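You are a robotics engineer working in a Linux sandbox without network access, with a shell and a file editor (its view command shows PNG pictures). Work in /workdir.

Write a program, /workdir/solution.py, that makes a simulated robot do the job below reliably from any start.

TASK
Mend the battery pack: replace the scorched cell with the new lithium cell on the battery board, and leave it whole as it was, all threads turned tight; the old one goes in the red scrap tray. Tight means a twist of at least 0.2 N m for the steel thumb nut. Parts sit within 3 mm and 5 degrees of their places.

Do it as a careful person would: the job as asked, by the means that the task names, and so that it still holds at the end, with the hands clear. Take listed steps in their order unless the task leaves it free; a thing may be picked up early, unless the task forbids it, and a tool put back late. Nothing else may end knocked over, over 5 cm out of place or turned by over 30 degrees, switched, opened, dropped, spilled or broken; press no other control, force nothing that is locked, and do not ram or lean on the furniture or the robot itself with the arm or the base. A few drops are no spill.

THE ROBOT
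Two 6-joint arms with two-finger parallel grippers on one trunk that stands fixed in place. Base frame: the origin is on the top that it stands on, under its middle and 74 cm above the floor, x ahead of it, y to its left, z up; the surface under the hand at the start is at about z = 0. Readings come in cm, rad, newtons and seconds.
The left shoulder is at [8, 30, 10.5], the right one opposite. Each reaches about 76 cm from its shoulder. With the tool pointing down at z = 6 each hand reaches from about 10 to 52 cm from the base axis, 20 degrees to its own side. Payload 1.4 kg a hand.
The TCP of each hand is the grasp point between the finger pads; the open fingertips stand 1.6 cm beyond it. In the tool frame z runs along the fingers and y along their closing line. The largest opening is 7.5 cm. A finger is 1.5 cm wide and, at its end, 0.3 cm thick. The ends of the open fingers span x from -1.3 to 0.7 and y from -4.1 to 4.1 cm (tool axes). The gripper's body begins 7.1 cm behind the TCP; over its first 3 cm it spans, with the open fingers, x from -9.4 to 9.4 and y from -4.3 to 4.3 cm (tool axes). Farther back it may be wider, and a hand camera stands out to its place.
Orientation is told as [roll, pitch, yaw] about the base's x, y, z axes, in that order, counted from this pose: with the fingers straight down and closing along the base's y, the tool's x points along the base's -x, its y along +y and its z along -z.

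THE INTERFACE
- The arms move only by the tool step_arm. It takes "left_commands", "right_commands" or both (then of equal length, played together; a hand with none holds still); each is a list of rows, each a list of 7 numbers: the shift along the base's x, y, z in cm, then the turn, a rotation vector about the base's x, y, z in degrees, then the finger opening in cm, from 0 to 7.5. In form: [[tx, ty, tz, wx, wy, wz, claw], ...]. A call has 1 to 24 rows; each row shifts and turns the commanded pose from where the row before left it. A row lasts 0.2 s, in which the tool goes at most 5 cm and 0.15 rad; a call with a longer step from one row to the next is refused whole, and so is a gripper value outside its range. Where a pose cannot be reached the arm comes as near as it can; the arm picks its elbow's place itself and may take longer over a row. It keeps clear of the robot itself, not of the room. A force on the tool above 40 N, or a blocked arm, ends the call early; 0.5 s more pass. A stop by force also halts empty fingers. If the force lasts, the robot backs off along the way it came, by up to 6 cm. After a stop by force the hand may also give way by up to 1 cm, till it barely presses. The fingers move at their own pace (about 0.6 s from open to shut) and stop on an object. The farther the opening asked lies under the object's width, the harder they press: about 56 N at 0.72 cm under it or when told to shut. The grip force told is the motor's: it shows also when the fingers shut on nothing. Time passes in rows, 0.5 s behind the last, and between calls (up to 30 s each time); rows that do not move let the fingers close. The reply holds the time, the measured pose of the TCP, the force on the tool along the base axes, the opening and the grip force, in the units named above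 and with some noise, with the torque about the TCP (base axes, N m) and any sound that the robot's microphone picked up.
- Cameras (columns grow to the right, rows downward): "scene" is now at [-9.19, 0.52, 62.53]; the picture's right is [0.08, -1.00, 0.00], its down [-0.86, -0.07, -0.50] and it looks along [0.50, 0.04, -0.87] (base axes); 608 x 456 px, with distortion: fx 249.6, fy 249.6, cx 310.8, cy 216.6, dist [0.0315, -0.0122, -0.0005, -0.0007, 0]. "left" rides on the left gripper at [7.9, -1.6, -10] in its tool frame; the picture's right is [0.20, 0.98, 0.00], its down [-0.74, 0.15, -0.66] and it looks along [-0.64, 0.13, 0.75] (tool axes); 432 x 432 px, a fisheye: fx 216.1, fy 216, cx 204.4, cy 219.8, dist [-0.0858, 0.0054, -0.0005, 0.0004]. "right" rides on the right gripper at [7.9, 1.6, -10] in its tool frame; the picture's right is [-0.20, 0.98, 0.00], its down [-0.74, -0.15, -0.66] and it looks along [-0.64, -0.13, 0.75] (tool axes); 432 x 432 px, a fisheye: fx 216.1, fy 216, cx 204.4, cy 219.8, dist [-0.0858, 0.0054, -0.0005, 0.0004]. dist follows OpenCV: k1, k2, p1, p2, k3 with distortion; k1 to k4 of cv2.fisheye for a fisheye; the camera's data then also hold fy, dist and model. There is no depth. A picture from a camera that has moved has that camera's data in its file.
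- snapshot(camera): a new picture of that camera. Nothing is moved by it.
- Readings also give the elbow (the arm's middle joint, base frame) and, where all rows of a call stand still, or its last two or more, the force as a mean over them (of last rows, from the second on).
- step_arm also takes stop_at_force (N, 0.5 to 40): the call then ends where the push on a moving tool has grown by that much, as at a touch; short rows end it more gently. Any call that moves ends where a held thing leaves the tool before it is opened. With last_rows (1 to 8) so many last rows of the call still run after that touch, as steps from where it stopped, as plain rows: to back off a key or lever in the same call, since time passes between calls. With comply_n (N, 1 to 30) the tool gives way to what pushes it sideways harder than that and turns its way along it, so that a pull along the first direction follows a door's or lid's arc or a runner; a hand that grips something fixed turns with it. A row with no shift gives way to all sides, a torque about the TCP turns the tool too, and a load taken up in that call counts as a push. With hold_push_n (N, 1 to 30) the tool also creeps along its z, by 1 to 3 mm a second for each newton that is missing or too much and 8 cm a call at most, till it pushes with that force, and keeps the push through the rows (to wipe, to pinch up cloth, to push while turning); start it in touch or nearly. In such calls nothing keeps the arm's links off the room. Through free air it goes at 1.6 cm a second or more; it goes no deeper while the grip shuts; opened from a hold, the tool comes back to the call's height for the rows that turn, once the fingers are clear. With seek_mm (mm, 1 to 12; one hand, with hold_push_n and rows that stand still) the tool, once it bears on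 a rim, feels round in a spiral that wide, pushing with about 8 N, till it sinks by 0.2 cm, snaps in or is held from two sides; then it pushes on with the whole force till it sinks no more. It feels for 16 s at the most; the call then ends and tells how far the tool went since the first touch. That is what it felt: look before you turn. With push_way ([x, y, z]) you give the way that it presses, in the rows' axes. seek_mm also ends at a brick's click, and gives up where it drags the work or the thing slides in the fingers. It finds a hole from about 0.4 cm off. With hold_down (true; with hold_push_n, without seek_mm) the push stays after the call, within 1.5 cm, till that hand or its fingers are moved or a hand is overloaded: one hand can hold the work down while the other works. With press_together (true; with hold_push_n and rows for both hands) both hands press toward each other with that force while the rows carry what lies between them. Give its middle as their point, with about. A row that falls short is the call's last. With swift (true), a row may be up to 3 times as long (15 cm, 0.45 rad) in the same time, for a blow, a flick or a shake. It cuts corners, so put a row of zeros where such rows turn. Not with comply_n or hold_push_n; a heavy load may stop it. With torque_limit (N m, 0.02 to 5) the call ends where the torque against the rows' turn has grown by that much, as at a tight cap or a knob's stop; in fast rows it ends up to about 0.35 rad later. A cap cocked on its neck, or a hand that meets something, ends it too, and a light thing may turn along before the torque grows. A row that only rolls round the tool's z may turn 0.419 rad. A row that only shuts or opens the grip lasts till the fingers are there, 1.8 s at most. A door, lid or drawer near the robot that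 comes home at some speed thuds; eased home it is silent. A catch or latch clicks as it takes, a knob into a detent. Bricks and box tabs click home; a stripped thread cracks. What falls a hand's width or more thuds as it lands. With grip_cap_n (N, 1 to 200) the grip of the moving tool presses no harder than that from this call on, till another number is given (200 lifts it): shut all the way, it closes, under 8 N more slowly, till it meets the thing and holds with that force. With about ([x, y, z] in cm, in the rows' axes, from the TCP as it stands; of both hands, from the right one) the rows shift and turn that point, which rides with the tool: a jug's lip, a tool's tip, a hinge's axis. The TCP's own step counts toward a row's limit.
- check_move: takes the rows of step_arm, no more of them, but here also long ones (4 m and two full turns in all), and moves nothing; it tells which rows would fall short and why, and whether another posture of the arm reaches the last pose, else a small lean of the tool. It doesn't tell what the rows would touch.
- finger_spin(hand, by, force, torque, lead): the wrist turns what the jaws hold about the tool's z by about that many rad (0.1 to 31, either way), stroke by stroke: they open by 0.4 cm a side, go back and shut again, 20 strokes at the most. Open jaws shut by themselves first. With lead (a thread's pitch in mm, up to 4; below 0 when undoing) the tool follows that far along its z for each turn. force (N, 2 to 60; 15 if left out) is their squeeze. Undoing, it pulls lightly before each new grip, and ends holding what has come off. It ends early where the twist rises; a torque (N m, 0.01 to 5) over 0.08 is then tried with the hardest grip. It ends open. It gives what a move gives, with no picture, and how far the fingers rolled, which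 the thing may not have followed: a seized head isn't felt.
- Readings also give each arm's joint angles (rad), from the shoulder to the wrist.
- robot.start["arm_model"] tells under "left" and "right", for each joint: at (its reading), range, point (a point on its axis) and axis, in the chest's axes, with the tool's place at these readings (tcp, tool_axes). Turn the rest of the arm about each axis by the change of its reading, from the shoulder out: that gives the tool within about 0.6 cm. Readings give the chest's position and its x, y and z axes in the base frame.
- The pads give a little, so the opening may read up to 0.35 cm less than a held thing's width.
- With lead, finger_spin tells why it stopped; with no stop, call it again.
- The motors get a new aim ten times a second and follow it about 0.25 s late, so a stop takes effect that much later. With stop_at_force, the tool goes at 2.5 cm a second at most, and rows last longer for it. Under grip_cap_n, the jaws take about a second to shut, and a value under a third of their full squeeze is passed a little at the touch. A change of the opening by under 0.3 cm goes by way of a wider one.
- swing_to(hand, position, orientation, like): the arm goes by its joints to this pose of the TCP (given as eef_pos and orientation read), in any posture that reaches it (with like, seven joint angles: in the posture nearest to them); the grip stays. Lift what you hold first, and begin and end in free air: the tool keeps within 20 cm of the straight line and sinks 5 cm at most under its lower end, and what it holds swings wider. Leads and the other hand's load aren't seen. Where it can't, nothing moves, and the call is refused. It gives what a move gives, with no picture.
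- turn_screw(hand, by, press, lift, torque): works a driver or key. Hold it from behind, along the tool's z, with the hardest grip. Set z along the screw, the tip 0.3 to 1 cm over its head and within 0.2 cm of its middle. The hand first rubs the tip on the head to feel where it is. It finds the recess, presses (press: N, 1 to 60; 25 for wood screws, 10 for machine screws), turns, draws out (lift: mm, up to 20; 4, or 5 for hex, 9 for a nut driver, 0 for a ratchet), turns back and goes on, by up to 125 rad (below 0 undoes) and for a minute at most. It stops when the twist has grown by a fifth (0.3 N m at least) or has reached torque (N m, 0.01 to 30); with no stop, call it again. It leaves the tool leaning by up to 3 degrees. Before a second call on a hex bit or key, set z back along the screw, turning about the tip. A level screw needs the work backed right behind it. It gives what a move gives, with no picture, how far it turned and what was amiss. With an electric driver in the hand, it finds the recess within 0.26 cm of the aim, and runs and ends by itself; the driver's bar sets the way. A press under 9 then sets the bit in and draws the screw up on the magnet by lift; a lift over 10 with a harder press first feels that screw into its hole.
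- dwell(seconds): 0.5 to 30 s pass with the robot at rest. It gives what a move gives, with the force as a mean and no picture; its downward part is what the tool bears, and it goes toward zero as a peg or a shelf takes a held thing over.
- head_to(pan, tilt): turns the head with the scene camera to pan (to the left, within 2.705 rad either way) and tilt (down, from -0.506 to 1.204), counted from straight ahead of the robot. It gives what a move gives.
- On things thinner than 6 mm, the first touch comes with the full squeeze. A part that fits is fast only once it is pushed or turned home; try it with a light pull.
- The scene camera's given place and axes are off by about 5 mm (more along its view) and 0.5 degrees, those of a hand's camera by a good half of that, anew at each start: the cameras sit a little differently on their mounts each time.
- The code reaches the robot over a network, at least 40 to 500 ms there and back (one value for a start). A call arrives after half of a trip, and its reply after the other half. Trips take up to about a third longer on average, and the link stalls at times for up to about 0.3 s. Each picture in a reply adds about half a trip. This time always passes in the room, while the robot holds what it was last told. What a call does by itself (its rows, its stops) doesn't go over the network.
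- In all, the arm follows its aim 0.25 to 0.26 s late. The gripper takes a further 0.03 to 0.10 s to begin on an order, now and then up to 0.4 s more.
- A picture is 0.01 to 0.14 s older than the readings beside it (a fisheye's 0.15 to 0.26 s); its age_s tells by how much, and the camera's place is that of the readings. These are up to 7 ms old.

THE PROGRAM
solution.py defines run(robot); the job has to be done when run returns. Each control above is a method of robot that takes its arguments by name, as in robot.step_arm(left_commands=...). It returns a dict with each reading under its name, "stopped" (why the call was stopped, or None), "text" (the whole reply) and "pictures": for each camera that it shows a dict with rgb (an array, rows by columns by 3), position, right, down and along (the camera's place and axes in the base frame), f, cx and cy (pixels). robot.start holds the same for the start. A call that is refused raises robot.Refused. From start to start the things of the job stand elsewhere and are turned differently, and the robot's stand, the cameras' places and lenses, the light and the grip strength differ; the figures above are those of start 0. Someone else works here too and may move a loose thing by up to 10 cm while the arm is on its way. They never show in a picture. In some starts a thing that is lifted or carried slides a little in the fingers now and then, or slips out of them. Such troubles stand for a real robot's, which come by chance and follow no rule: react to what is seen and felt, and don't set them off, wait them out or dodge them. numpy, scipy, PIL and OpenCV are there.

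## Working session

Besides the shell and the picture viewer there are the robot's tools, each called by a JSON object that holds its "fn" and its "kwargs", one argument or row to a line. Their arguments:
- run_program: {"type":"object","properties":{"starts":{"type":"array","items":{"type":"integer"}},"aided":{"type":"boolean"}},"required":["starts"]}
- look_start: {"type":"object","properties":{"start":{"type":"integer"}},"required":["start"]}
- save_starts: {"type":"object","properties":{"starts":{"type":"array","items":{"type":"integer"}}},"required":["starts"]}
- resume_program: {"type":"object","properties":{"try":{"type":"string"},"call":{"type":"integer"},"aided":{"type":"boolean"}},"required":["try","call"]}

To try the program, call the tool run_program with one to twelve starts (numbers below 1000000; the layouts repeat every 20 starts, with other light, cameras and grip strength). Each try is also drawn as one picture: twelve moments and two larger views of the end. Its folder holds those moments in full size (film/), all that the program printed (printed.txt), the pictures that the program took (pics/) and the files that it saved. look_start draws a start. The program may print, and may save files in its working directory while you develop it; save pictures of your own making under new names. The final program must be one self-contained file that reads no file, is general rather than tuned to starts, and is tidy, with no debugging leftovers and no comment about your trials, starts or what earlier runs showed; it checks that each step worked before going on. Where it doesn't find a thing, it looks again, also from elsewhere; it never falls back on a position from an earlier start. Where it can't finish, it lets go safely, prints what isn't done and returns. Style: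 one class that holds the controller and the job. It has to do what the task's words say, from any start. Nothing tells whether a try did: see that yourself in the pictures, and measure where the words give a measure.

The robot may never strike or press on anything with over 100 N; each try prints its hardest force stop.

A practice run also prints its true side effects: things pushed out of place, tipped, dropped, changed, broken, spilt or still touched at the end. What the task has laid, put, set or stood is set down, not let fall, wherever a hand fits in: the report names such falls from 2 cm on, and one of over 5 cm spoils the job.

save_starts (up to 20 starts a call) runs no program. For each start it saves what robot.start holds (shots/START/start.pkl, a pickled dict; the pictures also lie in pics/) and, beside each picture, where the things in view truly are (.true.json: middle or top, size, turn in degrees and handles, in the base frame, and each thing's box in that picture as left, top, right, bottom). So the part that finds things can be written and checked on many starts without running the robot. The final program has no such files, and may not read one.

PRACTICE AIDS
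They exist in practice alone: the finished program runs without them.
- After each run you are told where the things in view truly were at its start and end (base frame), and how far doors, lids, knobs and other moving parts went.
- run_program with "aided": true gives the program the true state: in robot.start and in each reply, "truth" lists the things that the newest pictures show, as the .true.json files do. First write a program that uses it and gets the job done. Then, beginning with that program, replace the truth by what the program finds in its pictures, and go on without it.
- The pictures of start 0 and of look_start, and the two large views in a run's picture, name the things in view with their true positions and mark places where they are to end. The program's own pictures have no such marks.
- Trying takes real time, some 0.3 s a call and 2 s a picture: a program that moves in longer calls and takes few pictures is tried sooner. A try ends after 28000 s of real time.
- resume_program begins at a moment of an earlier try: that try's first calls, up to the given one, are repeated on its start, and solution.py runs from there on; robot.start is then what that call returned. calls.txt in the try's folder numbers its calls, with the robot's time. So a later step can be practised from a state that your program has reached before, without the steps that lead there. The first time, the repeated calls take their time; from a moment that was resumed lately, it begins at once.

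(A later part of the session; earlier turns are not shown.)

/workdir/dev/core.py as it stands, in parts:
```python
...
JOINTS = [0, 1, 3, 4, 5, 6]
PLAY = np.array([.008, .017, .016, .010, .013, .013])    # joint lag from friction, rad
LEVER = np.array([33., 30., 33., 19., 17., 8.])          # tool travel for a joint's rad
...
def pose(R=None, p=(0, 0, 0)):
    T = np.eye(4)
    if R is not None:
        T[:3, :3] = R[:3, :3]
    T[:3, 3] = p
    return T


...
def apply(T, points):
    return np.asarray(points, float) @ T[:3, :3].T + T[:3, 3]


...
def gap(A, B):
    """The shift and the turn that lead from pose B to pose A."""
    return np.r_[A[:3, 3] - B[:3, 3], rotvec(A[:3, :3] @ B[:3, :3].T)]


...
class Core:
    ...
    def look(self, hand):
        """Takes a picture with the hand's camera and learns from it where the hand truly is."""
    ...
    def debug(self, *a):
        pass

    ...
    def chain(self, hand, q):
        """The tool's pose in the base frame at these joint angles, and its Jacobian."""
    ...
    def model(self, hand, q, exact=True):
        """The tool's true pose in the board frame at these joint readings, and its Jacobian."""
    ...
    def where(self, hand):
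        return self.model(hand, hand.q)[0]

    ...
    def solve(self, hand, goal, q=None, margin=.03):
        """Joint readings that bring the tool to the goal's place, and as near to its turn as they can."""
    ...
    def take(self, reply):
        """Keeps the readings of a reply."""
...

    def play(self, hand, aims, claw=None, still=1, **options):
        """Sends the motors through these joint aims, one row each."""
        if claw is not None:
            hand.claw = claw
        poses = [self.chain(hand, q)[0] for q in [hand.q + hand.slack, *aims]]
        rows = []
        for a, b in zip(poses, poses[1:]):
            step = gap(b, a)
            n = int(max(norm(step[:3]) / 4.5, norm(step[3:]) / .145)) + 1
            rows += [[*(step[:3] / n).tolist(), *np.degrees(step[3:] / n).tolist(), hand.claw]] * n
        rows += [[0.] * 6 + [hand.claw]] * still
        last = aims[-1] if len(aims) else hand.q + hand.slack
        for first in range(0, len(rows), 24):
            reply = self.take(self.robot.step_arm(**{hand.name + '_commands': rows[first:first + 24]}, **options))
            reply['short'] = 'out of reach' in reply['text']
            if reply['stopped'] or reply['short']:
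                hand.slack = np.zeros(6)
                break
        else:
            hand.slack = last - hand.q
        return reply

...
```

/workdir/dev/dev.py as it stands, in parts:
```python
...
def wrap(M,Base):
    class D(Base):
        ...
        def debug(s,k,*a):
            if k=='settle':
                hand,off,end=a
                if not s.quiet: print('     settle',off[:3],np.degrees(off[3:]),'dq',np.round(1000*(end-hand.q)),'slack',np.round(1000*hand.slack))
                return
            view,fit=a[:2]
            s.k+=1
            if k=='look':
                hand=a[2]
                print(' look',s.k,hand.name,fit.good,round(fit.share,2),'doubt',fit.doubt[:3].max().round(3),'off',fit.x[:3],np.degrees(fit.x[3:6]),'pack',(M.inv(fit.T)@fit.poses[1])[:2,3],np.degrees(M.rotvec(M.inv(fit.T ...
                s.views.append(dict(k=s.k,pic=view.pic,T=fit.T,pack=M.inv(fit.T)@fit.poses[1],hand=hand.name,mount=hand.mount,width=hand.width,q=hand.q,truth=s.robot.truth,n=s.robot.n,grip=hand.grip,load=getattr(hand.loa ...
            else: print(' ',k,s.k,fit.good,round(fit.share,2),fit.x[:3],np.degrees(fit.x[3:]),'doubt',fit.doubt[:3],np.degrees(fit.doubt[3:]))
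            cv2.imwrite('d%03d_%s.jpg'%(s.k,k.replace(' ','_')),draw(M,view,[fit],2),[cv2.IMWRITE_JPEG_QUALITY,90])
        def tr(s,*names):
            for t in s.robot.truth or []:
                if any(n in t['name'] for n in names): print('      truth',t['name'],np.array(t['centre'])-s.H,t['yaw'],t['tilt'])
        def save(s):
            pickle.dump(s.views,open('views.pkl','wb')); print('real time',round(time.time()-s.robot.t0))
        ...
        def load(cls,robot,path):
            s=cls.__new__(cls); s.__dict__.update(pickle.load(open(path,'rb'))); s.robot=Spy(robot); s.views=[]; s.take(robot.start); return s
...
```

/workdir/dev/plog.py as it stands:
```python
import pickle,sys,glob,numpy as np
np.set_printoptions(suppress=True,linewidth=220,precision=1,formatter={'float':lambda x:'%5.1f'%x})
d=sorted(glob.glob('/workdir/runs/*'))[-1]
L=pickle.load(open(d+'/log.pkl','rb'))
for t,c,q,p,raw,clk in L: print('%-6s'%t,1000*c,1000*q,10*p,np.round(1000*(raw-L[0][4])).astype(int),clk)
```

```bash
cd /workdir; python3 dev/plog.py
```

```text
start  [  0.0   0.0   0.0   0.0   0.0   0.0] [  0.0   0.0   0.0   0.0   0.0   0.0] [  0.0   0.0   0.0] [0 0 0 0 0 0] 5.2
j3     [  0.0   0.0   0.0   6.0   0.0   0.0] [ -0.9   0.9  -1.2   1.9  -1.0  -1.9] [ -0.0  -0.2  -0.0] [ 0  0  0  2  0 -2] 6.2
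j3     [  0.0   0.0   0.0   8.0   0.0   0.0] [ -0.7   0.8  -0.9   1.8  -1.1   1.2] [ -0.2  -0.2  -0.0] [0 0 0 2 0 2] 7.2
j3     [  0.0   0.0   0.0  10.0   0.0   0.0] [ -1.8  -0.0  -0.1   1.3  -1.8  -4.8] [  0.1  -0.4  -0.0] [-2  0  2  2  0 -3] 8.3
j3     [  0.0   0.0   0.0  12.0   0.0   0.0] [ -2.3   0.3   0.9   0.5  -1.1   3.6] [ -0.1  -0.7  -0.3] [-2  0  2  2  0  4] 9.3
j3     [  0.0   0.0   0.0  14.0   0.0   0.0] [ -3.0  -0.7   1.6   4.0  -1.7  -8.1] [ -0.3  -1.4  -0.1] [-4  0  2  5  0 -9] 10.4
j3     [  0.0   0.0   0.0  16.0   0.0   0.0] [ -1.8  -1.0   1.5   3.4  -1.4   2.1] [ -0.8  -1.1  -0.0] [-2  0  2  5  0  2] 11.4
j3     [  0.0   0.0   0.0  18.0   0.0   0.0] [ -0.8  -1.1   2.8   5.8  -1.1  -5.8] [ -1.3  -1.4  -0.2] [-2  0  2  9  0 -7] 12.4
j3     [  0.0   0.0   0.0  20.0   0.0   0.0] [ -1.4  -1.8   6.5   5.5  -0.7   2.6] [ -2.1  -2.2  -0.8] [-2  0  6  7  0  2] 13.4
j3     [  0.0   0.0   0.0  22.0   0.0   0.0] [ -1.3  -1.3   5.9   7.4  -1.6  -3.3] [ -2.2  -2.2  -0.8] [ 0  0  6  9  0 -2] 14.5
j3     [  0.0   0.0   0.0  24.0   0.0   0.0] [ -0.3  -1.4   6.1   7.5   0.4   5.7] [ -2.6  -2.3  -0.7] [0 0 6 9 0 5] 15.5
j3     [  0.0   0.0   0.0  26.0   0.0   0.0] [ -1.2  -2.0   6.8  13.1  -1.7  -6.2] [ -3.3  -3.2  -0.6] [ 0  0  6 16  0 -7] 16.5
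j3     [  0.0   0.0   0.0  28.0   0.0   0.0] [ -0.1  -1.9   7.0  13.7  -0.4   5.9] [ -4.0  -3.3  -0.6] [ 0  0  6 16  0  5] 17.5
j3     [  0.0   0.0   0.0   8.0   0.0   0.0] [  0.2  -1.4   6.3  11.2  -0.7  -1.8] [ -3.2  -2.6  -0.7] [ 0  0  6 12  0 -2] 18.6
j3     [  0.0   0.0   0.0   6.0   0.0   0.0] [  0.6  -1.2   6.1   8.0  -0.2   5.6] [ -2.9  -2.1  -0.8] [ 0 -1  6  9  0  7] 19.6
j3     [  0.0   0.0   0.0   4.0   0.0   0.0] [ -0.5  -1.8   7.0   6.8  -1.7   0.4] [ -2.6  -2.1  -0.9] [ 0  0  6 11  0  0] 20.6
j3     [  0.0   0.0   0.0   2.0   0.0   0.0] [  0.3  -0.8   5.7   5.3  -0.7   4.3] [ -2.3  -1.6  -0.9] [ 0 -1  6  7  0  4] 21.6
j3     [  0.0   0.0   0.0   0.0   0.0   0.0] [ -0.7  -2.8   7.8  -1.1  -1.3  -0.8] [ -1.2  -1.1  -1.0] [ 0 -1  6  2  0  0] 22.9
j3     [  0.0   0.0   0.0  -2.0   0.0   0.0] [ -1.2  -1.8   6.5   0.0  -1.9   0.8] [ -1.2  -1.1  -1.0] [0 0 6 2 0 2] 23.9
j3     [  0.0   0.0   0.0  -4.0   0.0   0.0] [  0.1  -3.1   8.0  -3.1  -1.0  -4.9] [ -0.8  -0.6  -1.0] [ 0 -1  6  0  0 -5] 24.9
j3     [  0.0   0.0   0.0  -6.0   0.0   0.0] [ -0.1  -2.2   6.4  -2.5  -1.1  -0.1] [ -0.8  -0.5  -0.9] [ 0 -1  6 -2  0  0] 25.9
j3     [  0.0   0.0   0.0  -8.0   0.0   0.0] [ -2.0  -0.4   4.9  -2.8  -1.0  -5.1] [  0.1  -0.7  -1.1] [-2  0  6 -2  0 -5] 27.0
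j3     [  0.0   0.0   0.0 -10.0   0.0   0.0] [ -0.8  -2.5   7.5  -7.9  -0.6   3.2] [ -0.0  -0.1  -1.2] [ 0 -1  6 -5  0  2] 28.0
j3     [  0.0   0.0   0.0 -12.0   0.0   0.0] [ -0.2  -2.9   7.3 -10.7  -0.6  -5.2] [  0.8   0.6  -1.1] [ 0 -1  6 -9  0 -5] 29.0
relax  [  0.0   0.0   0.0 -10.7   0.0   0.0] [ -1.6  -0.9   4.8  -8.6  -1.8   2.4] [  0.7   0.4  -1.1] [-2 -1  6 -7  0  2] 30.0
j4     [  0.0   0.0   0.0 -10.7   6.0   0.0] [ -0.3  -2.6   6.9 -10.7  -0.7   3.7] [  0.5   0.6  -1.1] [ 0 -1  6 -9  2  4] 31.0
j4     [  0.0   0.0   0.0 -10.7   8.0   0.0] [ -0.1  -2.4   6.6 -10.6  -0.7  -1.1] [  0.7   0.7  -1.1] [ 0 -1  6 -9  2 -2] 32.0
j4     [  0.0   0.0   0.0 -10.7  10.0   0.0] [ -1.4  -2.7   7.1 -10.7  -0.7   0.7] [  0.8   0.3  -1.1] [ 0 -1  6 -9  2  2] 33.0
j4     [  0.0   0.0   0.0 -10.7  12.0   0.0] [ -2.0  -2.4   6.7 -10.6  -0.6  -5.0] [  1.2   0.2  -1.1] [-2 -1  7 -9  2 -5] 34.0
j4     [  0.0   0.0   0.0 -10.7  14.0   0.0] [ -1.7  -2.7   6.6 -10.3  -0.7   2.3] [  0.8   0.2  -1.0] [-2 -1  6 -9  2  4] 35.1
j4     [  0.0   0.0   0.0 -10.7  16.0   0.0] [  0.1  -2.6   6.8 -10.1   3.8  -2.8] [  1.1   0.1  -0.9] [ 0 -1  6 -9  5 -3] 36.1
j4     [  0.0   0.0   0.0 -10.7  18.0   0.0] [ -1.0  -1.8   6.2 -10.3   3.7   3.1] [  1.2  -0.1  -1.0] [-2 -1  7 -9  5  2] 37.1
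j4     [  0.0   0.0   0.0 -10.7  20.0   0.0] [ -0.4  -3.1   6.7 -10.4   7.9  -2.3] [  1.7  -0.5  -0.6] [ 0 -1  7 -9  9 -2] 38.1
j4     [  0.0   0.0   0.0 -10.7  22.0   0.0] [ -1.3  -3.3   7.0 -10.5   7.9   0.8] [  1.7  -0.8  -0.6] [-2 -1  7 -9  9  0] 39.1
j4     [  0.0   0.0   0.0 -10.7  24.0   0.0] [  0.6  -2.7   5.9  -9.0  13.2  -2.3] [  2.0  -1.0  -0.3] [ 0 -1  7 -9 14 -3] 40.2
j4     [  0.0   0.0   0.0 -10.7  26.0   0.0] [ -0.3  -2.7   7.1 -11.0  13.7   3.8] [  2.1  -1.2  -0.6] [ 0 -1  7 -9 16  4] 41.2
j4     [  0.0   0.0   0.0 -10.7  28.0   0.0] [  2.0  -3.2   8.1 -11.9  18.7  -2.8] [  2.5  -1.2  -0.5] [ 2 -1  7 -9 19 -3] 42.2
j4     [  0.0   0.0   0.0 -10.7   8.0   0.0] [  1.0  -2.8   7.6 -11.2  15.9   5.1] [  2.0  -1.2  -0.6] [ 0 -1  6 -9 16  4] 43.2
j4     [  0.0   0.0   0.0 -10.7   6.0   0.0] [ -0.1  -3.5   8.1 -13.2  12.6  -2.0] [  2.4  -0.8  -0.7] [ 0 -1  6 -9 14 -2] 44.2
j4     [  0.0   0.0   0.0 -10.7   4.0   0.0] [ -1.3  -2.4   6.6 -11.6  10.6   4.8] [  2.1  -0.9  -0.7] [-2 -1  6 -9 12  5] 45.2
j4     [  0.0   0.0   0.0 -10.7   2.0   0.0] [  0.8  -2.8   6.7 -11.3  10.7  -1.1] [  1.9  -0.4  -0.6] [ 0 -1  6 -9 10 -2] 46.5
j4     [  0.0   0.0   0.0 -10.7   0.0   0.0] [  1.0  -3.4   7.1 -12.2   8.9   7.1] [  1.4  -0.1  -0.6] [ 0 -1  6 -9 10  5] 47.5
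j4     [  0.0   0.0   0.0 -10.7  -2.0   0.0] [ -0.0  -3.5   7.1 -12.0   5.4  -2.9] [  1.6   0.1  -0.7] [ 0 -1  6 -9  5 -3] 48.5
j4     [  0.0   0.0   0.0 -10.7  -4.0   0.0] [ -1.8  -2.7   6.1 -11.3   2.6   5.3] [  1.3  -0.0  -0.8] [-2 -1  6 -9  3  5] 49.5
j4     [  0.0   0.0   0.0 -10.7  -6.0   0.0] [  1.3  -2.8   4.7  -9.7   2.6  -1.6] [  1.0   0.8  -0.4] [ 2 -1  6 -9  3 -2] 50.5
j4     [  0.0   0.0   0.0 -10.7  -8.0   0.0] [  1.2  -3.0   4.9 -10.5  -0.5   5.2] [  0.5   1.2  -0.5] [ 0 -1  6 -9  0  4] 51.6
j4     [  0.0   0.0   0.0 -10.7 -10.0   0.0] [  0.9  -3.9   5.8 -11.0  -1.3  -2.1] [  0.7   1.2  -0.5] [ 0 -1  6 -9  0 -3] 52.6
j4     [  0.0   0.0   0.0 -10.7 -12.0   0.0] [  1.3  -1.8   4.2 -10.5  -3.2   5.3] [  0.3   1.7  -0.8] [ 2 -1  6 -9 -4  5] 53.6
relax  [  0.0   0.0   0.0 -10.7  -3.2   0.0] [ -0.3  -3.6   5.9 -12.6  -3.0   4.7] [  0.7   1.3  -0.7] [  0  -1   6 -10  -2   5] 54.6
j1     [  0.0  14.0   0.0 -10.7  -3.2   0.0] [  1.3  -3.2   6.3 -13.2  -3.0  -0.7] [  0.7   1.8  -0.9] [  2  -1   6 -10  -2   0] 55.6
j1     [  0.0  16.0   0.0 -10.7  -3.2   0.0] [ -0.3  -1.1   4.1 -11.0  -3.2   3.7] [  0.8   1.4  -1.0] [  0  -1   6 -10  -2   4] 56.7
j1     [  0.0  18.0   0.0 -10.7  -3.2   0.0] [  2.6  -1.1   4.7 -11.0  -2.3  -2.3] [  0.5   2.0  -1.1] [  2  -1   6 -10  -2  -3] 57.7
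j1     [  0.0  20.0   0.0 -10.7  -3.2   0.0] [  2.2  -0.8   4.7 -11.5  -2.4   8.2] [  0.2   1.9  -1.2] [  2   0   6 -10   0   7] 58.7
j1     [  0.0  22.0   0.0 -10.7  -3.2   0.0] [  2.3  -0.6   5.2 -12.1  -2.4  -0.7] [  0.6   2.0  -1.4] [  2   0   6 -10   0  -2] 59.7
j1     [  0.0  24.0   0.0 -10.7  -3.2   0.0] [  2.7  -0.5   5.9 -12.9  -2.4   7.7] [  0.2   2.1  -1.6] [  2   0   6 -10   0   7] 60.7
j1     [  0.0  26.0   0.0 -10.7  -3.2   0.0] [  2.7   0.6   5.5 -13.0  -1.5   0.7] [  0.7   2.1  -1.8] [  2   2   6 -10   0   0] 61.7
j1     [  0.0  28.0   0.0 -10.7  -3.2   0.0] [  2.5   2.8   4.4 -12.0  -1.8   6.5] [  0.5   2.1  -2.2] [  2   4   6 -10   0   5] 62.8
j1     [  0.0  30.0   0.0 -10.7  -3.2   0.0] [  2.1   8.8   5.7 -11.7  -3.0   0.1] [  0.5   2.0  -4.3] [  2   9   6 -10  -2   0] 63.8
j1     [  0.0  32.0   0.0 -10.7  -3.2   0.0] [  3.4   7.8   7.5 -13.7  -1.2   9.4] [  0.1   2.1  -4.4] [  3  11   4 -10   0   7] 64.8
j1     [  0.0  34.0   0.0 -10.7  -3.2   0.0] [  4.0   8.0   7.2 -13.6  -1.1   3.0] [  0.3   2.3  -4.4] [  3  11   6 -10   0   2] 65.8
j1     [  0.0  36.0   0.0 -10.7  -3.2   0.0] [  0.6  16.1   5.5 -10.8  -3.6   6.5] [  0.4   1.6  -6.4] [ 2 18  4 -9 -2  7] 66.8
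j1     [  0.0  38.0   0.0 -10.7  -3.2   0.0] [  1.4  15.2   6.9 -13.0  -2.3   0.3] [  0.8   1.8  -6.5] [ 2 18  4 -9  0  0] 67.8
j1     [  0.0   0.0   0.0 -10.7  -3.2   0.0] [  1.3  12.0   3.8 -10.8  -3.3   5.3] [  0.6   2.0  -4.8] [  2  13   6 -10  -2   5] 68.8
j1     [  0.0  -3.0   0.0 -10.7  -3.2   0.0] [  0.6   9.3   4.8 -11.9  -3.8  -0.4] [  0.9   1.9  -4.3] [  2  11   6 -10  -2  -2] 69.9
j1     [  0.0  -6.0   0.0 -10.7  -3.2   0.0] [  0.6   8.8   5.1 -11.7  -3.9   4.5] [  0.6   1.8  -4.2] [  0   9   4 -10  -2   5] 70.9
j1     [  0.0  -9.0   0.0 -10.7  -3.2   0.0] [  2.1   2.3   5.1 -13.2  -3.5   1.1] [  0.7   2.3  -2.3] [  2   4   6 -10  -2   0] 71.9
j1     [  0.0 -12.0   0.0 -10.7  -3.2   0.0] [  1.2   3.5   3.8 -11.7  -3.2   5.2] [  0.7   2.0  -2.3] [  2   4   4 -10  -2   4] 72.9
j1     [  0.0 -15.0   0.0 -10.7  -3.2   0.0] [  0.7  -6.3   5.3 -13.3  -3.9  -2.2] [  0.9   1.9   0.2] [  2  -5   6 -10  -2  -2] 73.9
j1     [  0.0 -18.0   0.0 -10.7  -3.2   0.0] [  1.1  -7.1   6.3 -14.4  -3.3   5.2] [  0.6   1.9   0.2] [  2  -7   6 -10  -2   5] 75.0
j1     [  0.0 -21.0   0.0 -10.7  -3.2   0.0] [  1.7  -6.7   5.3 -12.9  -3.9  -3.2] [  0.7   2.1   0.3] [  2  -7   6 -10  -4  -3] 76.0
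j1     [  0.0 -24.0   0.0 -10.7  -3.2   0.0] [  2.3 -11.0   5.3 -13.2  -3.4   6.4] [  0.2   2.1   1.6] [  2 -10   6 -10  -2   5] 77.0
j1     [  0.0 -27.0   0.0 -10.7  -3.2   0.0] [  0.9 -11.4   5.8 -13.2  -3.4  -1.0] [  0.7   1.7   1.6] [  0 -10   6 -10  -4  -2] 78.0
relax  [  0.0 -11.4   0.0 -10.7  -3.2   0.0] [  2.3 -11.0   5.7 -13.6  -3.4   6.4] [  0.2   2.1   1.5] [  3 -10   6 -10  -2   7] 79.0
rest   [  0.0 -11.4   0.0 -10.7  -3.2   0.0] [  2.5 -10.8   5.4 -13.5  -3.4   6.6] [  0.2   2.2   1.5] [  3 -10   6 -10  -2   5] 80.2
rest   [  0.0 -11.4   0.0 -10.7  -3.2   0.0] [  2.7 -11.1   5.8 -13.6  -3.4   6.8] [  0.1   2.2   1.5] [  3 -10   6 -10  -2   5] 81.5
rest   [  0.0 -11.4   0.0 -10.7  -3.2   0.0] [  2.7 -11.1   5.8 -13.6  -3.4   6.8] [  0.1   2.2   1.5] [  3 -10   6 -10  -2   5] 82.7
rep    [  0.0   0.0   0.0   0.0   0.0   0.0] [  1.8 -10.3 -14.9  19.4  -3.5   3.8] [ -2.0  -0.1   6.8] [  3  -8 -15  21  -2   5] 84.3
rep    [  0.0   0.0   0.0   0.0   0.0   0.0] [  2.6 -10.4 -12.1  19.4  -2.9   4.6] [ -2.6  -0.4   6.2] [  3  -8 -12  21  -2   5] 85.9
rep    [  0.0   0.0   0.0   0.0   0.0   0.0] [  2.0 -10.5 -16.7  21.4  -3.5   4.0] [ -2.1  -0.1   7.3] [  3  -8 -17  25  -2   5] 87.5
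rep    [  0.0   0.0   0.0   0.0   0.0   0.0] [  3.5  -9.3 -14.3  20.5  -2.9   5.5] [ -2.6  -0.0   6.4] [  3  -8 -14  21  -2   5] 89.1
rep    [  0.0   0.0   0.0   0.0   0.0   0.0] [  2.1 -10.6  -9.4   9.7  -3.0   4.1] [ -1.2   0.6   5.4] [  2  -8 -12  12  -2   5] 90.7
rep    [  0.0   0.0   0.0   0.0   0.0   0.0] [  2.9 -10.1 -10.0   9.9  -3.0   4.9] [ -1.3   0.9   5.4] [  3  -8 -12  12  -2   5] 92.4
rep    [  0.0   0.0   0.0   0.0   0.0   0.0] [  1.6  -9.2  -8.8   6.9  -2.5   5.7] [ -0.7   0.8   4.8] [ 2 -8 -8  9 -2  5] 94.0
down   [  0.0  -0.0   1.2  -1.2   0.0   0.0] [  2.4 -10.1  -4.7   1.4  -2.2   4.5] [ -0.5   1.2   4.0] [ 2 -8 -5  4 -2  5] 94.8
down   [  0.0  -0.1   2.5  -2.4   0.0   0.0] [  2.4 -10.1  -4.7   1.4  -2.2   4.5] [ -0.5   1.2   4.0] [ 2 -8 -5  4 -2  5] 95.6
down   [  0.0  -0.1   3.7  -3.6   0.0   0.0] [  2.6 -10.4  -3.9   1.0  -2.2   4.7] [ -0.6   1.2   3.9] [ 2 -8 -5  4 -2  5] 96.4
down   [  0.0  -0.2   5.0  -4.8   0.0   0.0] [  2.4 -10.7  -3.5   0.9  -2.2   4.4] [ -0.6   1.1   3.9] [ 2 -8 -5  4 -2  5] 97.2
down   [  0.0  -0.2   6.2  -6.0   0.0   0.0] [  3.3 -10.6  -2.4   0.5  -2.7   5.4] [ -1.0   1.3   3.6] [ 3 -8 -3  4 -2  5] 98.1
down   [  0.0  -0.2   7.4  -7.2   0.0   0.0] [  2.9 -10.6  -2.1   0.2  -2.7   5.0] [ -0.9   1.2   3.5] [ 3 -8 -3  4 -2  5] 98.9
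down   [  0.0  -0.3   8.7  -8.4   0.0   0.0] [  2.9 -10.6  -2.1   0.2  -2.7   5.0] [ -0.9   1.2   3.5] [ 3 -8 -3  4 -2  5] 99.7
down   [  0.0  -0.3   9.9  -9.6   0.0   0.0] [  3.3 -10.6  -2.0   0.1  -2.7   5.4] [ -1.0   1.3   3.5] [ 3 -8 -3  4 -2  5] 100.5
down   [  0.0  -0.3  11.1 -10.8   0.0   0.0] [  3.7 -10.4  -0.4  -2.6  -2.2   5.7] [ -0.8   1.5   3.0] [ 3 -8 -1  0 -2  5] 101.3
down   [  0.0  -0.4  12.4 -12.0   0.0   0.0] [  3.9 -10.7   1.3  -3.9  -2.2   5.9] [ -0.9   1.5   2.7] [ 3 -8  0 -2 -2  5] 102.1
down   [  0.0  -0.4  13.6 -13.2   0.0   0.0] [  1.5 -10.4   4.1  -6.1  -2.7   3.5] [ -0.5   0.9   1.9] [ 2 -8  4 -3 -2  5] 103.0
down   [  0.0  -0.5  14.9 -14.4   0.0   0.0] [  1.5  -9.9   3.8  -6.4  -2.7   3.6] [ -0.4   1.0   1.8] [ 2 -8  4 -5 -2  5] 103.8
down   [  0.0  -0.5  16.1 -15.6   0.0   0.0] [  1.5  -9.9   4.2  -6.8  -2.7   3.6] [ -0.4   1.0   1.7] [ 2 -8  4 -5 -2  5] 104.6
down   [  0.0  -0.5  17.3 -16.8   0.0   0.0] [  3.1  -8.4   6.2  -6.7  -2.7   5.1] [ -1.1   1.1   0.8] [ 3 -8  9 -7 -2  5] 105.4
down   [  0.0  -0.6  18.6 -18.0   0.0   0.0] [  2.6  -9.1   8.7 -10.2  -1.6   4.7] [ -0.7   1.0   0.4] [  2  -8   9 -10  -2   5] 106.2
down   [  0.0  -0.6  19.8 -19.2   0.0   0.0] [  2.7  -9.1   9.1 -10.6  -1.6   4.7] [ -0.7   1.0   0.3] [  2  -8  11 -10  -2   5] 107.1
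down   [  0.0  -0.6  21.0 -20.4   0.0   0.0] [  1.7  -9.3  10.2 -12.5  -3.3   3.7] [ -0.5   1.1  -0.0] [  3  -8  11 -10  -2   5] 107.9
down   [  0.0  -0.7  22.3 -21.6   0.0   0.0] [  2.5  -8.3   9.3 -11.5  -1.6   4.5] [ -0.5   1.1  -0.0] [  3  -8  11 -10  -2   5] 108.7
down   [  0.0  -0.7  23.5 -22.8   0.0   0.0] [  2.5  -9.0  11.8 -16.1  -2.2   4.5] [ -0.2   1.5  -0.5] [  3  -8  13 -14  -2   5] 109.5
```

```bash
cd /workdir; python3 - <<'EOF'
s=open('dev/core.py').read()
i=s.index('    def play(self')
s=s[:i]+'''    def play(self, hand, aims, claw=None, still=0, **options):
        """Sends the motors through these joint aims, one row each."""
        if claw is not None:
            hand.claw = claw
        aims = [hand.q + hand.slack] + [np.clip(q, hand.limits[:, 0] + .008, hand.limits[:, 1] - .008) for q in aims]
        poses = [self.chain(hand, q)[0] for q in aims]
        rows = []
        for a, b in zip(poses, poses[1:]):
            step = gap(b, a)
            n = int(max(norm(step[:3]) / 4.5, norm(step[3:]) / .148)) + 1
            rows += [[*(step[:3] / n).tolist(), *np.degrees(step[3:] / n).tolist(), hand.claw]] * n
        rows += [[0.] * 6 + [hand.claw]] * still
        for first in range(0, len(rows), 24):
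            reply = self.take(self.robot.step_arm(**{hand.name + '_commands': rows[first:first + 24]}, **options))
            if reply['stopped'] or 'out of reach' in reply['text']:
                hand.slack = np.zeros(6)
                return False
        hand.slack = aims[-1] - hand.q
        return True

    def follow(self, hand, path, claw=None, still=2, **options):
        """Follows a path of joint angles, with each aim ahead by the lag that friction will cause."""
        aims, slack, before, run = [], np.clip(hand.slack, -PLAY, PLAY), hand.q, np.zeros(6)
        for q in path:
            way = np.sign(q - before) * (abs(q - before) * LEVER > .04)
            run = np.where(way * run < 0, 0, run) + abs(way) * (q - before)
            slack, before = np.where(way == 0, slack, way * PLAY), np.where(way == 0, before, q)
            aims.append(q + slack)
        done = self.play(hand, aims, claw, still, **options)
        if done:
            hand.slack = np.where(abs(run) > PLAY, slack, np.clip(hand.slack, -PLAY, PLAY))
        return done

    def path(self, hand, goal, pace=3., start=None):
        """Joint angles along the straight line to the goal, pace cm apart."""
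        start = hand.q if start is None else start
        end = self.solve(hand, goal, start)
        a, b = self.model(hand, start)[0], self.model(hand, end)[0]
        step = gap(b, a)
        n = int(max(norm(step[:3]) / pace, norm(step[3:]) / .12, abs(end - start).max() / .15)) + 1
        path = []
        for s in np.arange(1, n) / n:
            q = start + s * (end - start)
            path.append(self.solve(hand, pose(self.model(hand, q)[0], a[:3, 3] + s * step[:3]), q))
        return path + [end]

    def move(self, hand, *goals, pace=3., claw=None, still=2, **options):
        """Moves along straight lines through the goals."""
        path = []
        for goal in goals:
            path += self.path(hand, goal, pace, path[-1] if path else None)
        return self.follow(hand, path, claw, still, **options)

    def inch(self, hand, want):
        """Turns the joints by these small angles, taking up their play."""
        before, way = hand.q, np.sign(want)
        self.play(hand, [hand.q + np.where(way == 0, hand.slack, want + way * np.maximum(.8 * PLAY, way * hand.slack))],
                  still=1)
        went = hand.q - before
        hand.slack = np.where(abs(went) > .003, np.sign(went) * .8 * PLAY, np.clip(hand.slack, -PLAY, PLAY))

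    def trim(self, hand, point, goal, within=.045, tries=8):
        """Brings a point of the tool to the goal with shoulder and wrist alone; returns what is left."""
        for n in range(tries + 1):
            T, J = self.model(hand, hand.q)
            arm = T[:3, :3] @ point
            J = J[:3] + np.cross(J[3:].T, arm).T
            off = goal - T[:3, 3] - arm
            want = np.zeros(6)
            want[[1, 3, 4]] = np.linalg.solve(J[:, [1, 3, 4]], off)
            if abs(off[2]) < 3 * within:
                want[1], want[[3, 4]] = 0, np.linalg.solve(J[:2, [3, 4]], off[:2])
            want *= abs(want) * LEVER > within
            self.debug('trim', hand, off, want)
            if n == tries or not want.any():
                return off
            self.inch(hand, want)
'''
open('dev/core.py','w').write(s)
s=open('dev/dev.py').read()
s=s.replace("""            if k=='settle':
                hand,off,end=a
                if not s.quiet: print('     settle',off[:3],np.degrees(off[3:]),'dq',np.round(1000*(end-hand.q)),'slack',np.round(1000*hand.slack))""","""            if k=='trim':
                hand,off,want=a
                if not s.quiet: print('     trim',off,'want',np.round(1000*want),'slack',np.round(1000*hand.slack))""")
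open('dev/dev.py','w').write(s)
s=open('dev/core.py').read()
s=s.replace("PLAY = np.array([.008, .017, .016, .010, .013, .013])","PLAY = np.array([.008, .015, .014, .010, .010, .011])")
open('dev/core.py','w').write(s)
EOF
cat > solution.py <<'EOF'
import sys; sys.path.insert(0,'/workdir/dev')
import core as M
from core import *
from dev import *
def run(robot):
    c=wrap(M,Core).load(robot,'/workdir/runs/006_start0/state_s12.pkl')
    try: go(c)
    finally: c.save()
def go(c):
    robot=c.robot
    h=c.hands[1]
    c.play(h,[],still=4); c.quiet=False
    c.look(h); T0=c.where(h); base=inv(c.pack)@T0
    stud=lambda: apply(c.pack,(0,-6.8,10.3))
    pt=apply(inv(T0),stud()); print('nut in tool',pt)
    def P(tag): print(tag,apply(c.where(h),pt)-stud(),'w',h.width,'F',h.force,'M',h.moment,'slack',np.round(1000*h.slack))
    h.slack=PLAY*[0,-1,1,-1,0,-1]
    e1=np.eye(6)[1]
    for dx,dy in((0,0),(.07,0),(0,.1),(-.13,0),(0,-.16),(.14,.14),(-.18,.18)):
        print('OFFSET',dx,dy)
        while (apply(c.where(h),pt)-stud())[2]<.5:
            c.inch(h,-.012*e1); P('  up')
        c.look(h)
        c.trim(h,pt,stud()+[dx,dy,.5]); P('over')
        for i in range(4):
            c.play(h,[h.q+h.slack+(.009+(PLAY[1]-h.slack[1] if i==0 else 0))*e1],still=1); P('  down')
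        c.look(h); c.tr('nut'); P('pressed')
EOF
```

```text
(no output)
```

{"fn": "resume_program", "kwargs": {
  "try": "006_start0",
  "call": 88,
  "aided": true
}}

```text
start 0: the program ran to its end; ended at 283 s after 91 calls; force stops 0; side effects: pk nut1 is still touched; picture: runs/013_start0/film.png
truly, at the start (base frame, cm): lithium cell middle [32.0, 5.6, 5.5], turned -90.0 degrees; lithium cell middle [32.0, 3.2, 5.5], turned -90.0 degrees; lithium cell middle [36.6, -10.3, 4.3], turned -96.0 degrees; lithium cell middle [32.0, -1.6, 5.5], turned -90.0 degrees; contact bar middle [32.0, 2.0, 9.2], turned -90.0 degrees; steel thumb nut middle [32.0, 8.8, 10.4], turned -90.0 degrees; steel thumb nut middle [32.0, -4.8, 10.4], turned -90.0 degrees; scorched cell middle [32.0, 0.8, 5.5], turned -90.0 degrees; scrap top [33.0, 26.0, 1.4], turned -90.0 degrees; red scrap tray middle [33.0, 26.0, 2.4], turned -90.0 degrees; cell holder middle [32.0, 2.0, 5.8], turned -90.0 degrees; battery board middle [35.0, 2.0, 1.3], turned -90.0 degrees; battery leaflet middle [65.9, -2.0, 13.3], turned -92.0 degrees
truly, at the end (base frame, cm): lithium cell middle [32.3, 5.2, 5.5], turned -86.0 degrees; lithium cell middle [32.5, 2.8, 5.5], turned -87.0 degrees; lithium cell middle [36.6, -10.3, 4.3], turned -96.0 degrees; lithium cell middle [32.9, -2.0, 5.5], turned -87.0 degrees; contact bar middle [32.6, 1.6, 9.2], turned -86.0 degrees; steel thumb nut middle [32.1, 8.4, 10.4], turned -85.0 degrees; steel thumb nut middle [33.0, -5.0, 11.2], turned -25.0 degrees; scorched cell middle [32.7, 0.4, 5.5], turned -86.0 degrees; scrap top [33.0, 26.0, 1.4], turned -90.0 degrees; cell holder middle [32.6, 1.6, 5.8], turned -85.0 degrees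; red scrap tray middle [33.0, 26.0, 2.4], turned -90.0 degrees; battery board middle [35.0, 2.0, 1.3], turned -90.0 degrees; battery leaflet middle [65.9, -2.0, 13.3], turned -92.0 degrees
lack [-2. 12.  5. -8. 10. -1.]
  down [0.19 0.19 0.07] w 2.6 F [-1.2 -0.7 -0.1] M [-0.02  0.02  0.02] slack [-3.  7.  6. -8.  6.  0.]
  down [ 0.22  0.17 -0.04] w 2.6 F [-1.9 -2.3  0.8] M [0.03 0.01 0.02] slack [-3. 12.  6. -8.  5. -0.]
  down [ 0.24  0.16 -0.05] w 2.6 F [-1.8 -1.6  1.6] M [ 0.03  0.01 -0.01] slack [-2. 21.  6. -8.  5.  0.]
  down [ 0.22  0.19 -0.07] w 2.6 F [-3.1 -1.1  3.8] M [0.02 0.02 0.01] slack [-4. 29.  5. -7.  4. -2.]
 look 35 right 243 0.95 doubt 0.039 off [ 0.05  0.02 -0.27] [-0.38  0.08 -0.18] pack [ 0.63 -0.34] 4.9 TCP [ 1.34 -6.87 12.08] tilt [-1.43 -1.27] yaw 129.7 w 2.6
      truth steel thumb nut [ 0.1  6.4 10.4] -85.0 0
      truth steel thumb nut [ 1.4 -7.  11.3] -25.0 2
pressed [0.2  0.18 0.12] w 2.6 F [-3.1 -1.1  3.8] M [0.02 0.02 0.01] slack [-4. 29.  5. -7.  4. -2.]
OFFSET -0.18 0.18
  up [0.2  0.17 0.2 ] w 2.6 F [-0.2  0.5 -0.7] M [0.01 0.01 0.02] slack [ -3. -15.   7.  -9.   5.  -0.]
  up [0.2  0.17 0.23] w 2.6 F [1.1 0.9 0. ] M [ 0.02  0.05 -0.01] slack [ -3. -15.   6.  -8.   5.  -1.]
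  up [0.19 0.16 0.71] w 2.6 F [0.6 0.5 0. ] M [0.04 0.04 0.02] slack [ -3. -12.   8. -10.   5.  -0.]
 look 36 right 243 0.94 doubt 0.041 off [ 0.01 -0.02  0.06] [-0.02 -0.04 -0.04] pack [ 0.63 -0.35] 4.9 TCP [ 1.33 -6.89 12.54] tilt [-1.94 -1.82] yaw 129.7 w 2.6
     trim [-0.37  0.   -0.17] want [  0.   3.   0.  10. -16.   0.] slack [ -3. -12.   8. -10.   5.  -0.]
     trim [-0.08  0.12 -0.08] want [ 0.  0.  0. -0. -8.  0.] slack [-2. 13.  9.  8. -8. -1.]
     trim [ 0.06  0.02 -0.03] want [ 0.  0.  0. -0.  0.  0.] slack [-3. 12.  9.  7. -8.  0.]
over [-0.24  0.16  0.53] w 2.6 F [-0.3 -0.6 -1.2] M [ 0.   -0.03  0.01] slack [-3. 12.  9.  7. -8.  0.]
  down [-0.27  0.19  0.51] w 2.6 F [-0.1 -0.2 -0.7] M [0. 0. 0.] slack [-4. 24.  8.  8. -8.  1.]
  down [-0.29  0.18  0.18] w 2.6 F [-1.1 -0.9  0.1] M [-0.01 -0.06 -0.02] slack [-2. 25.  7.  8. -4.  1.]
  down [-0.3   0.19  0.17] w 2.6 F [-0.9 -1.3 -0.6] M [0.03 0.01 0.01] slack [-2. 34.  7.  8. -4.  1.]
  down [-0.33  0.22  0.09] w 2.6 F [-2.2 -1.2  1.1] M [-0.02  0.01 -0.02] slack [-4. 38.  9.  6. -6.  0.]
 look 37 right 248 0.96 doubt 0.039 off [-0.05  0.03 -0.11] [-0.14  0.26  0.01] pack [ 0.63 -0.34] 4.9 TCP [ 0.92 -6.87 12.08] tilt [-0.28 -1.55] yaw 129.7 w 2.6
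      truth steel thumb nut [ 0.1  6.4 10.4] -85.0 0
      truth steel thumb nut [ 1.  -7.  11.2] -25.0 1
pressed [-0.3   0.2   0.15] w 2.6 F [-2.2 -1.2  1.1] M [-0.02  0.01 -0.02] slack [-4. 38.  9.  6. -6.  0.]
real time 150
```

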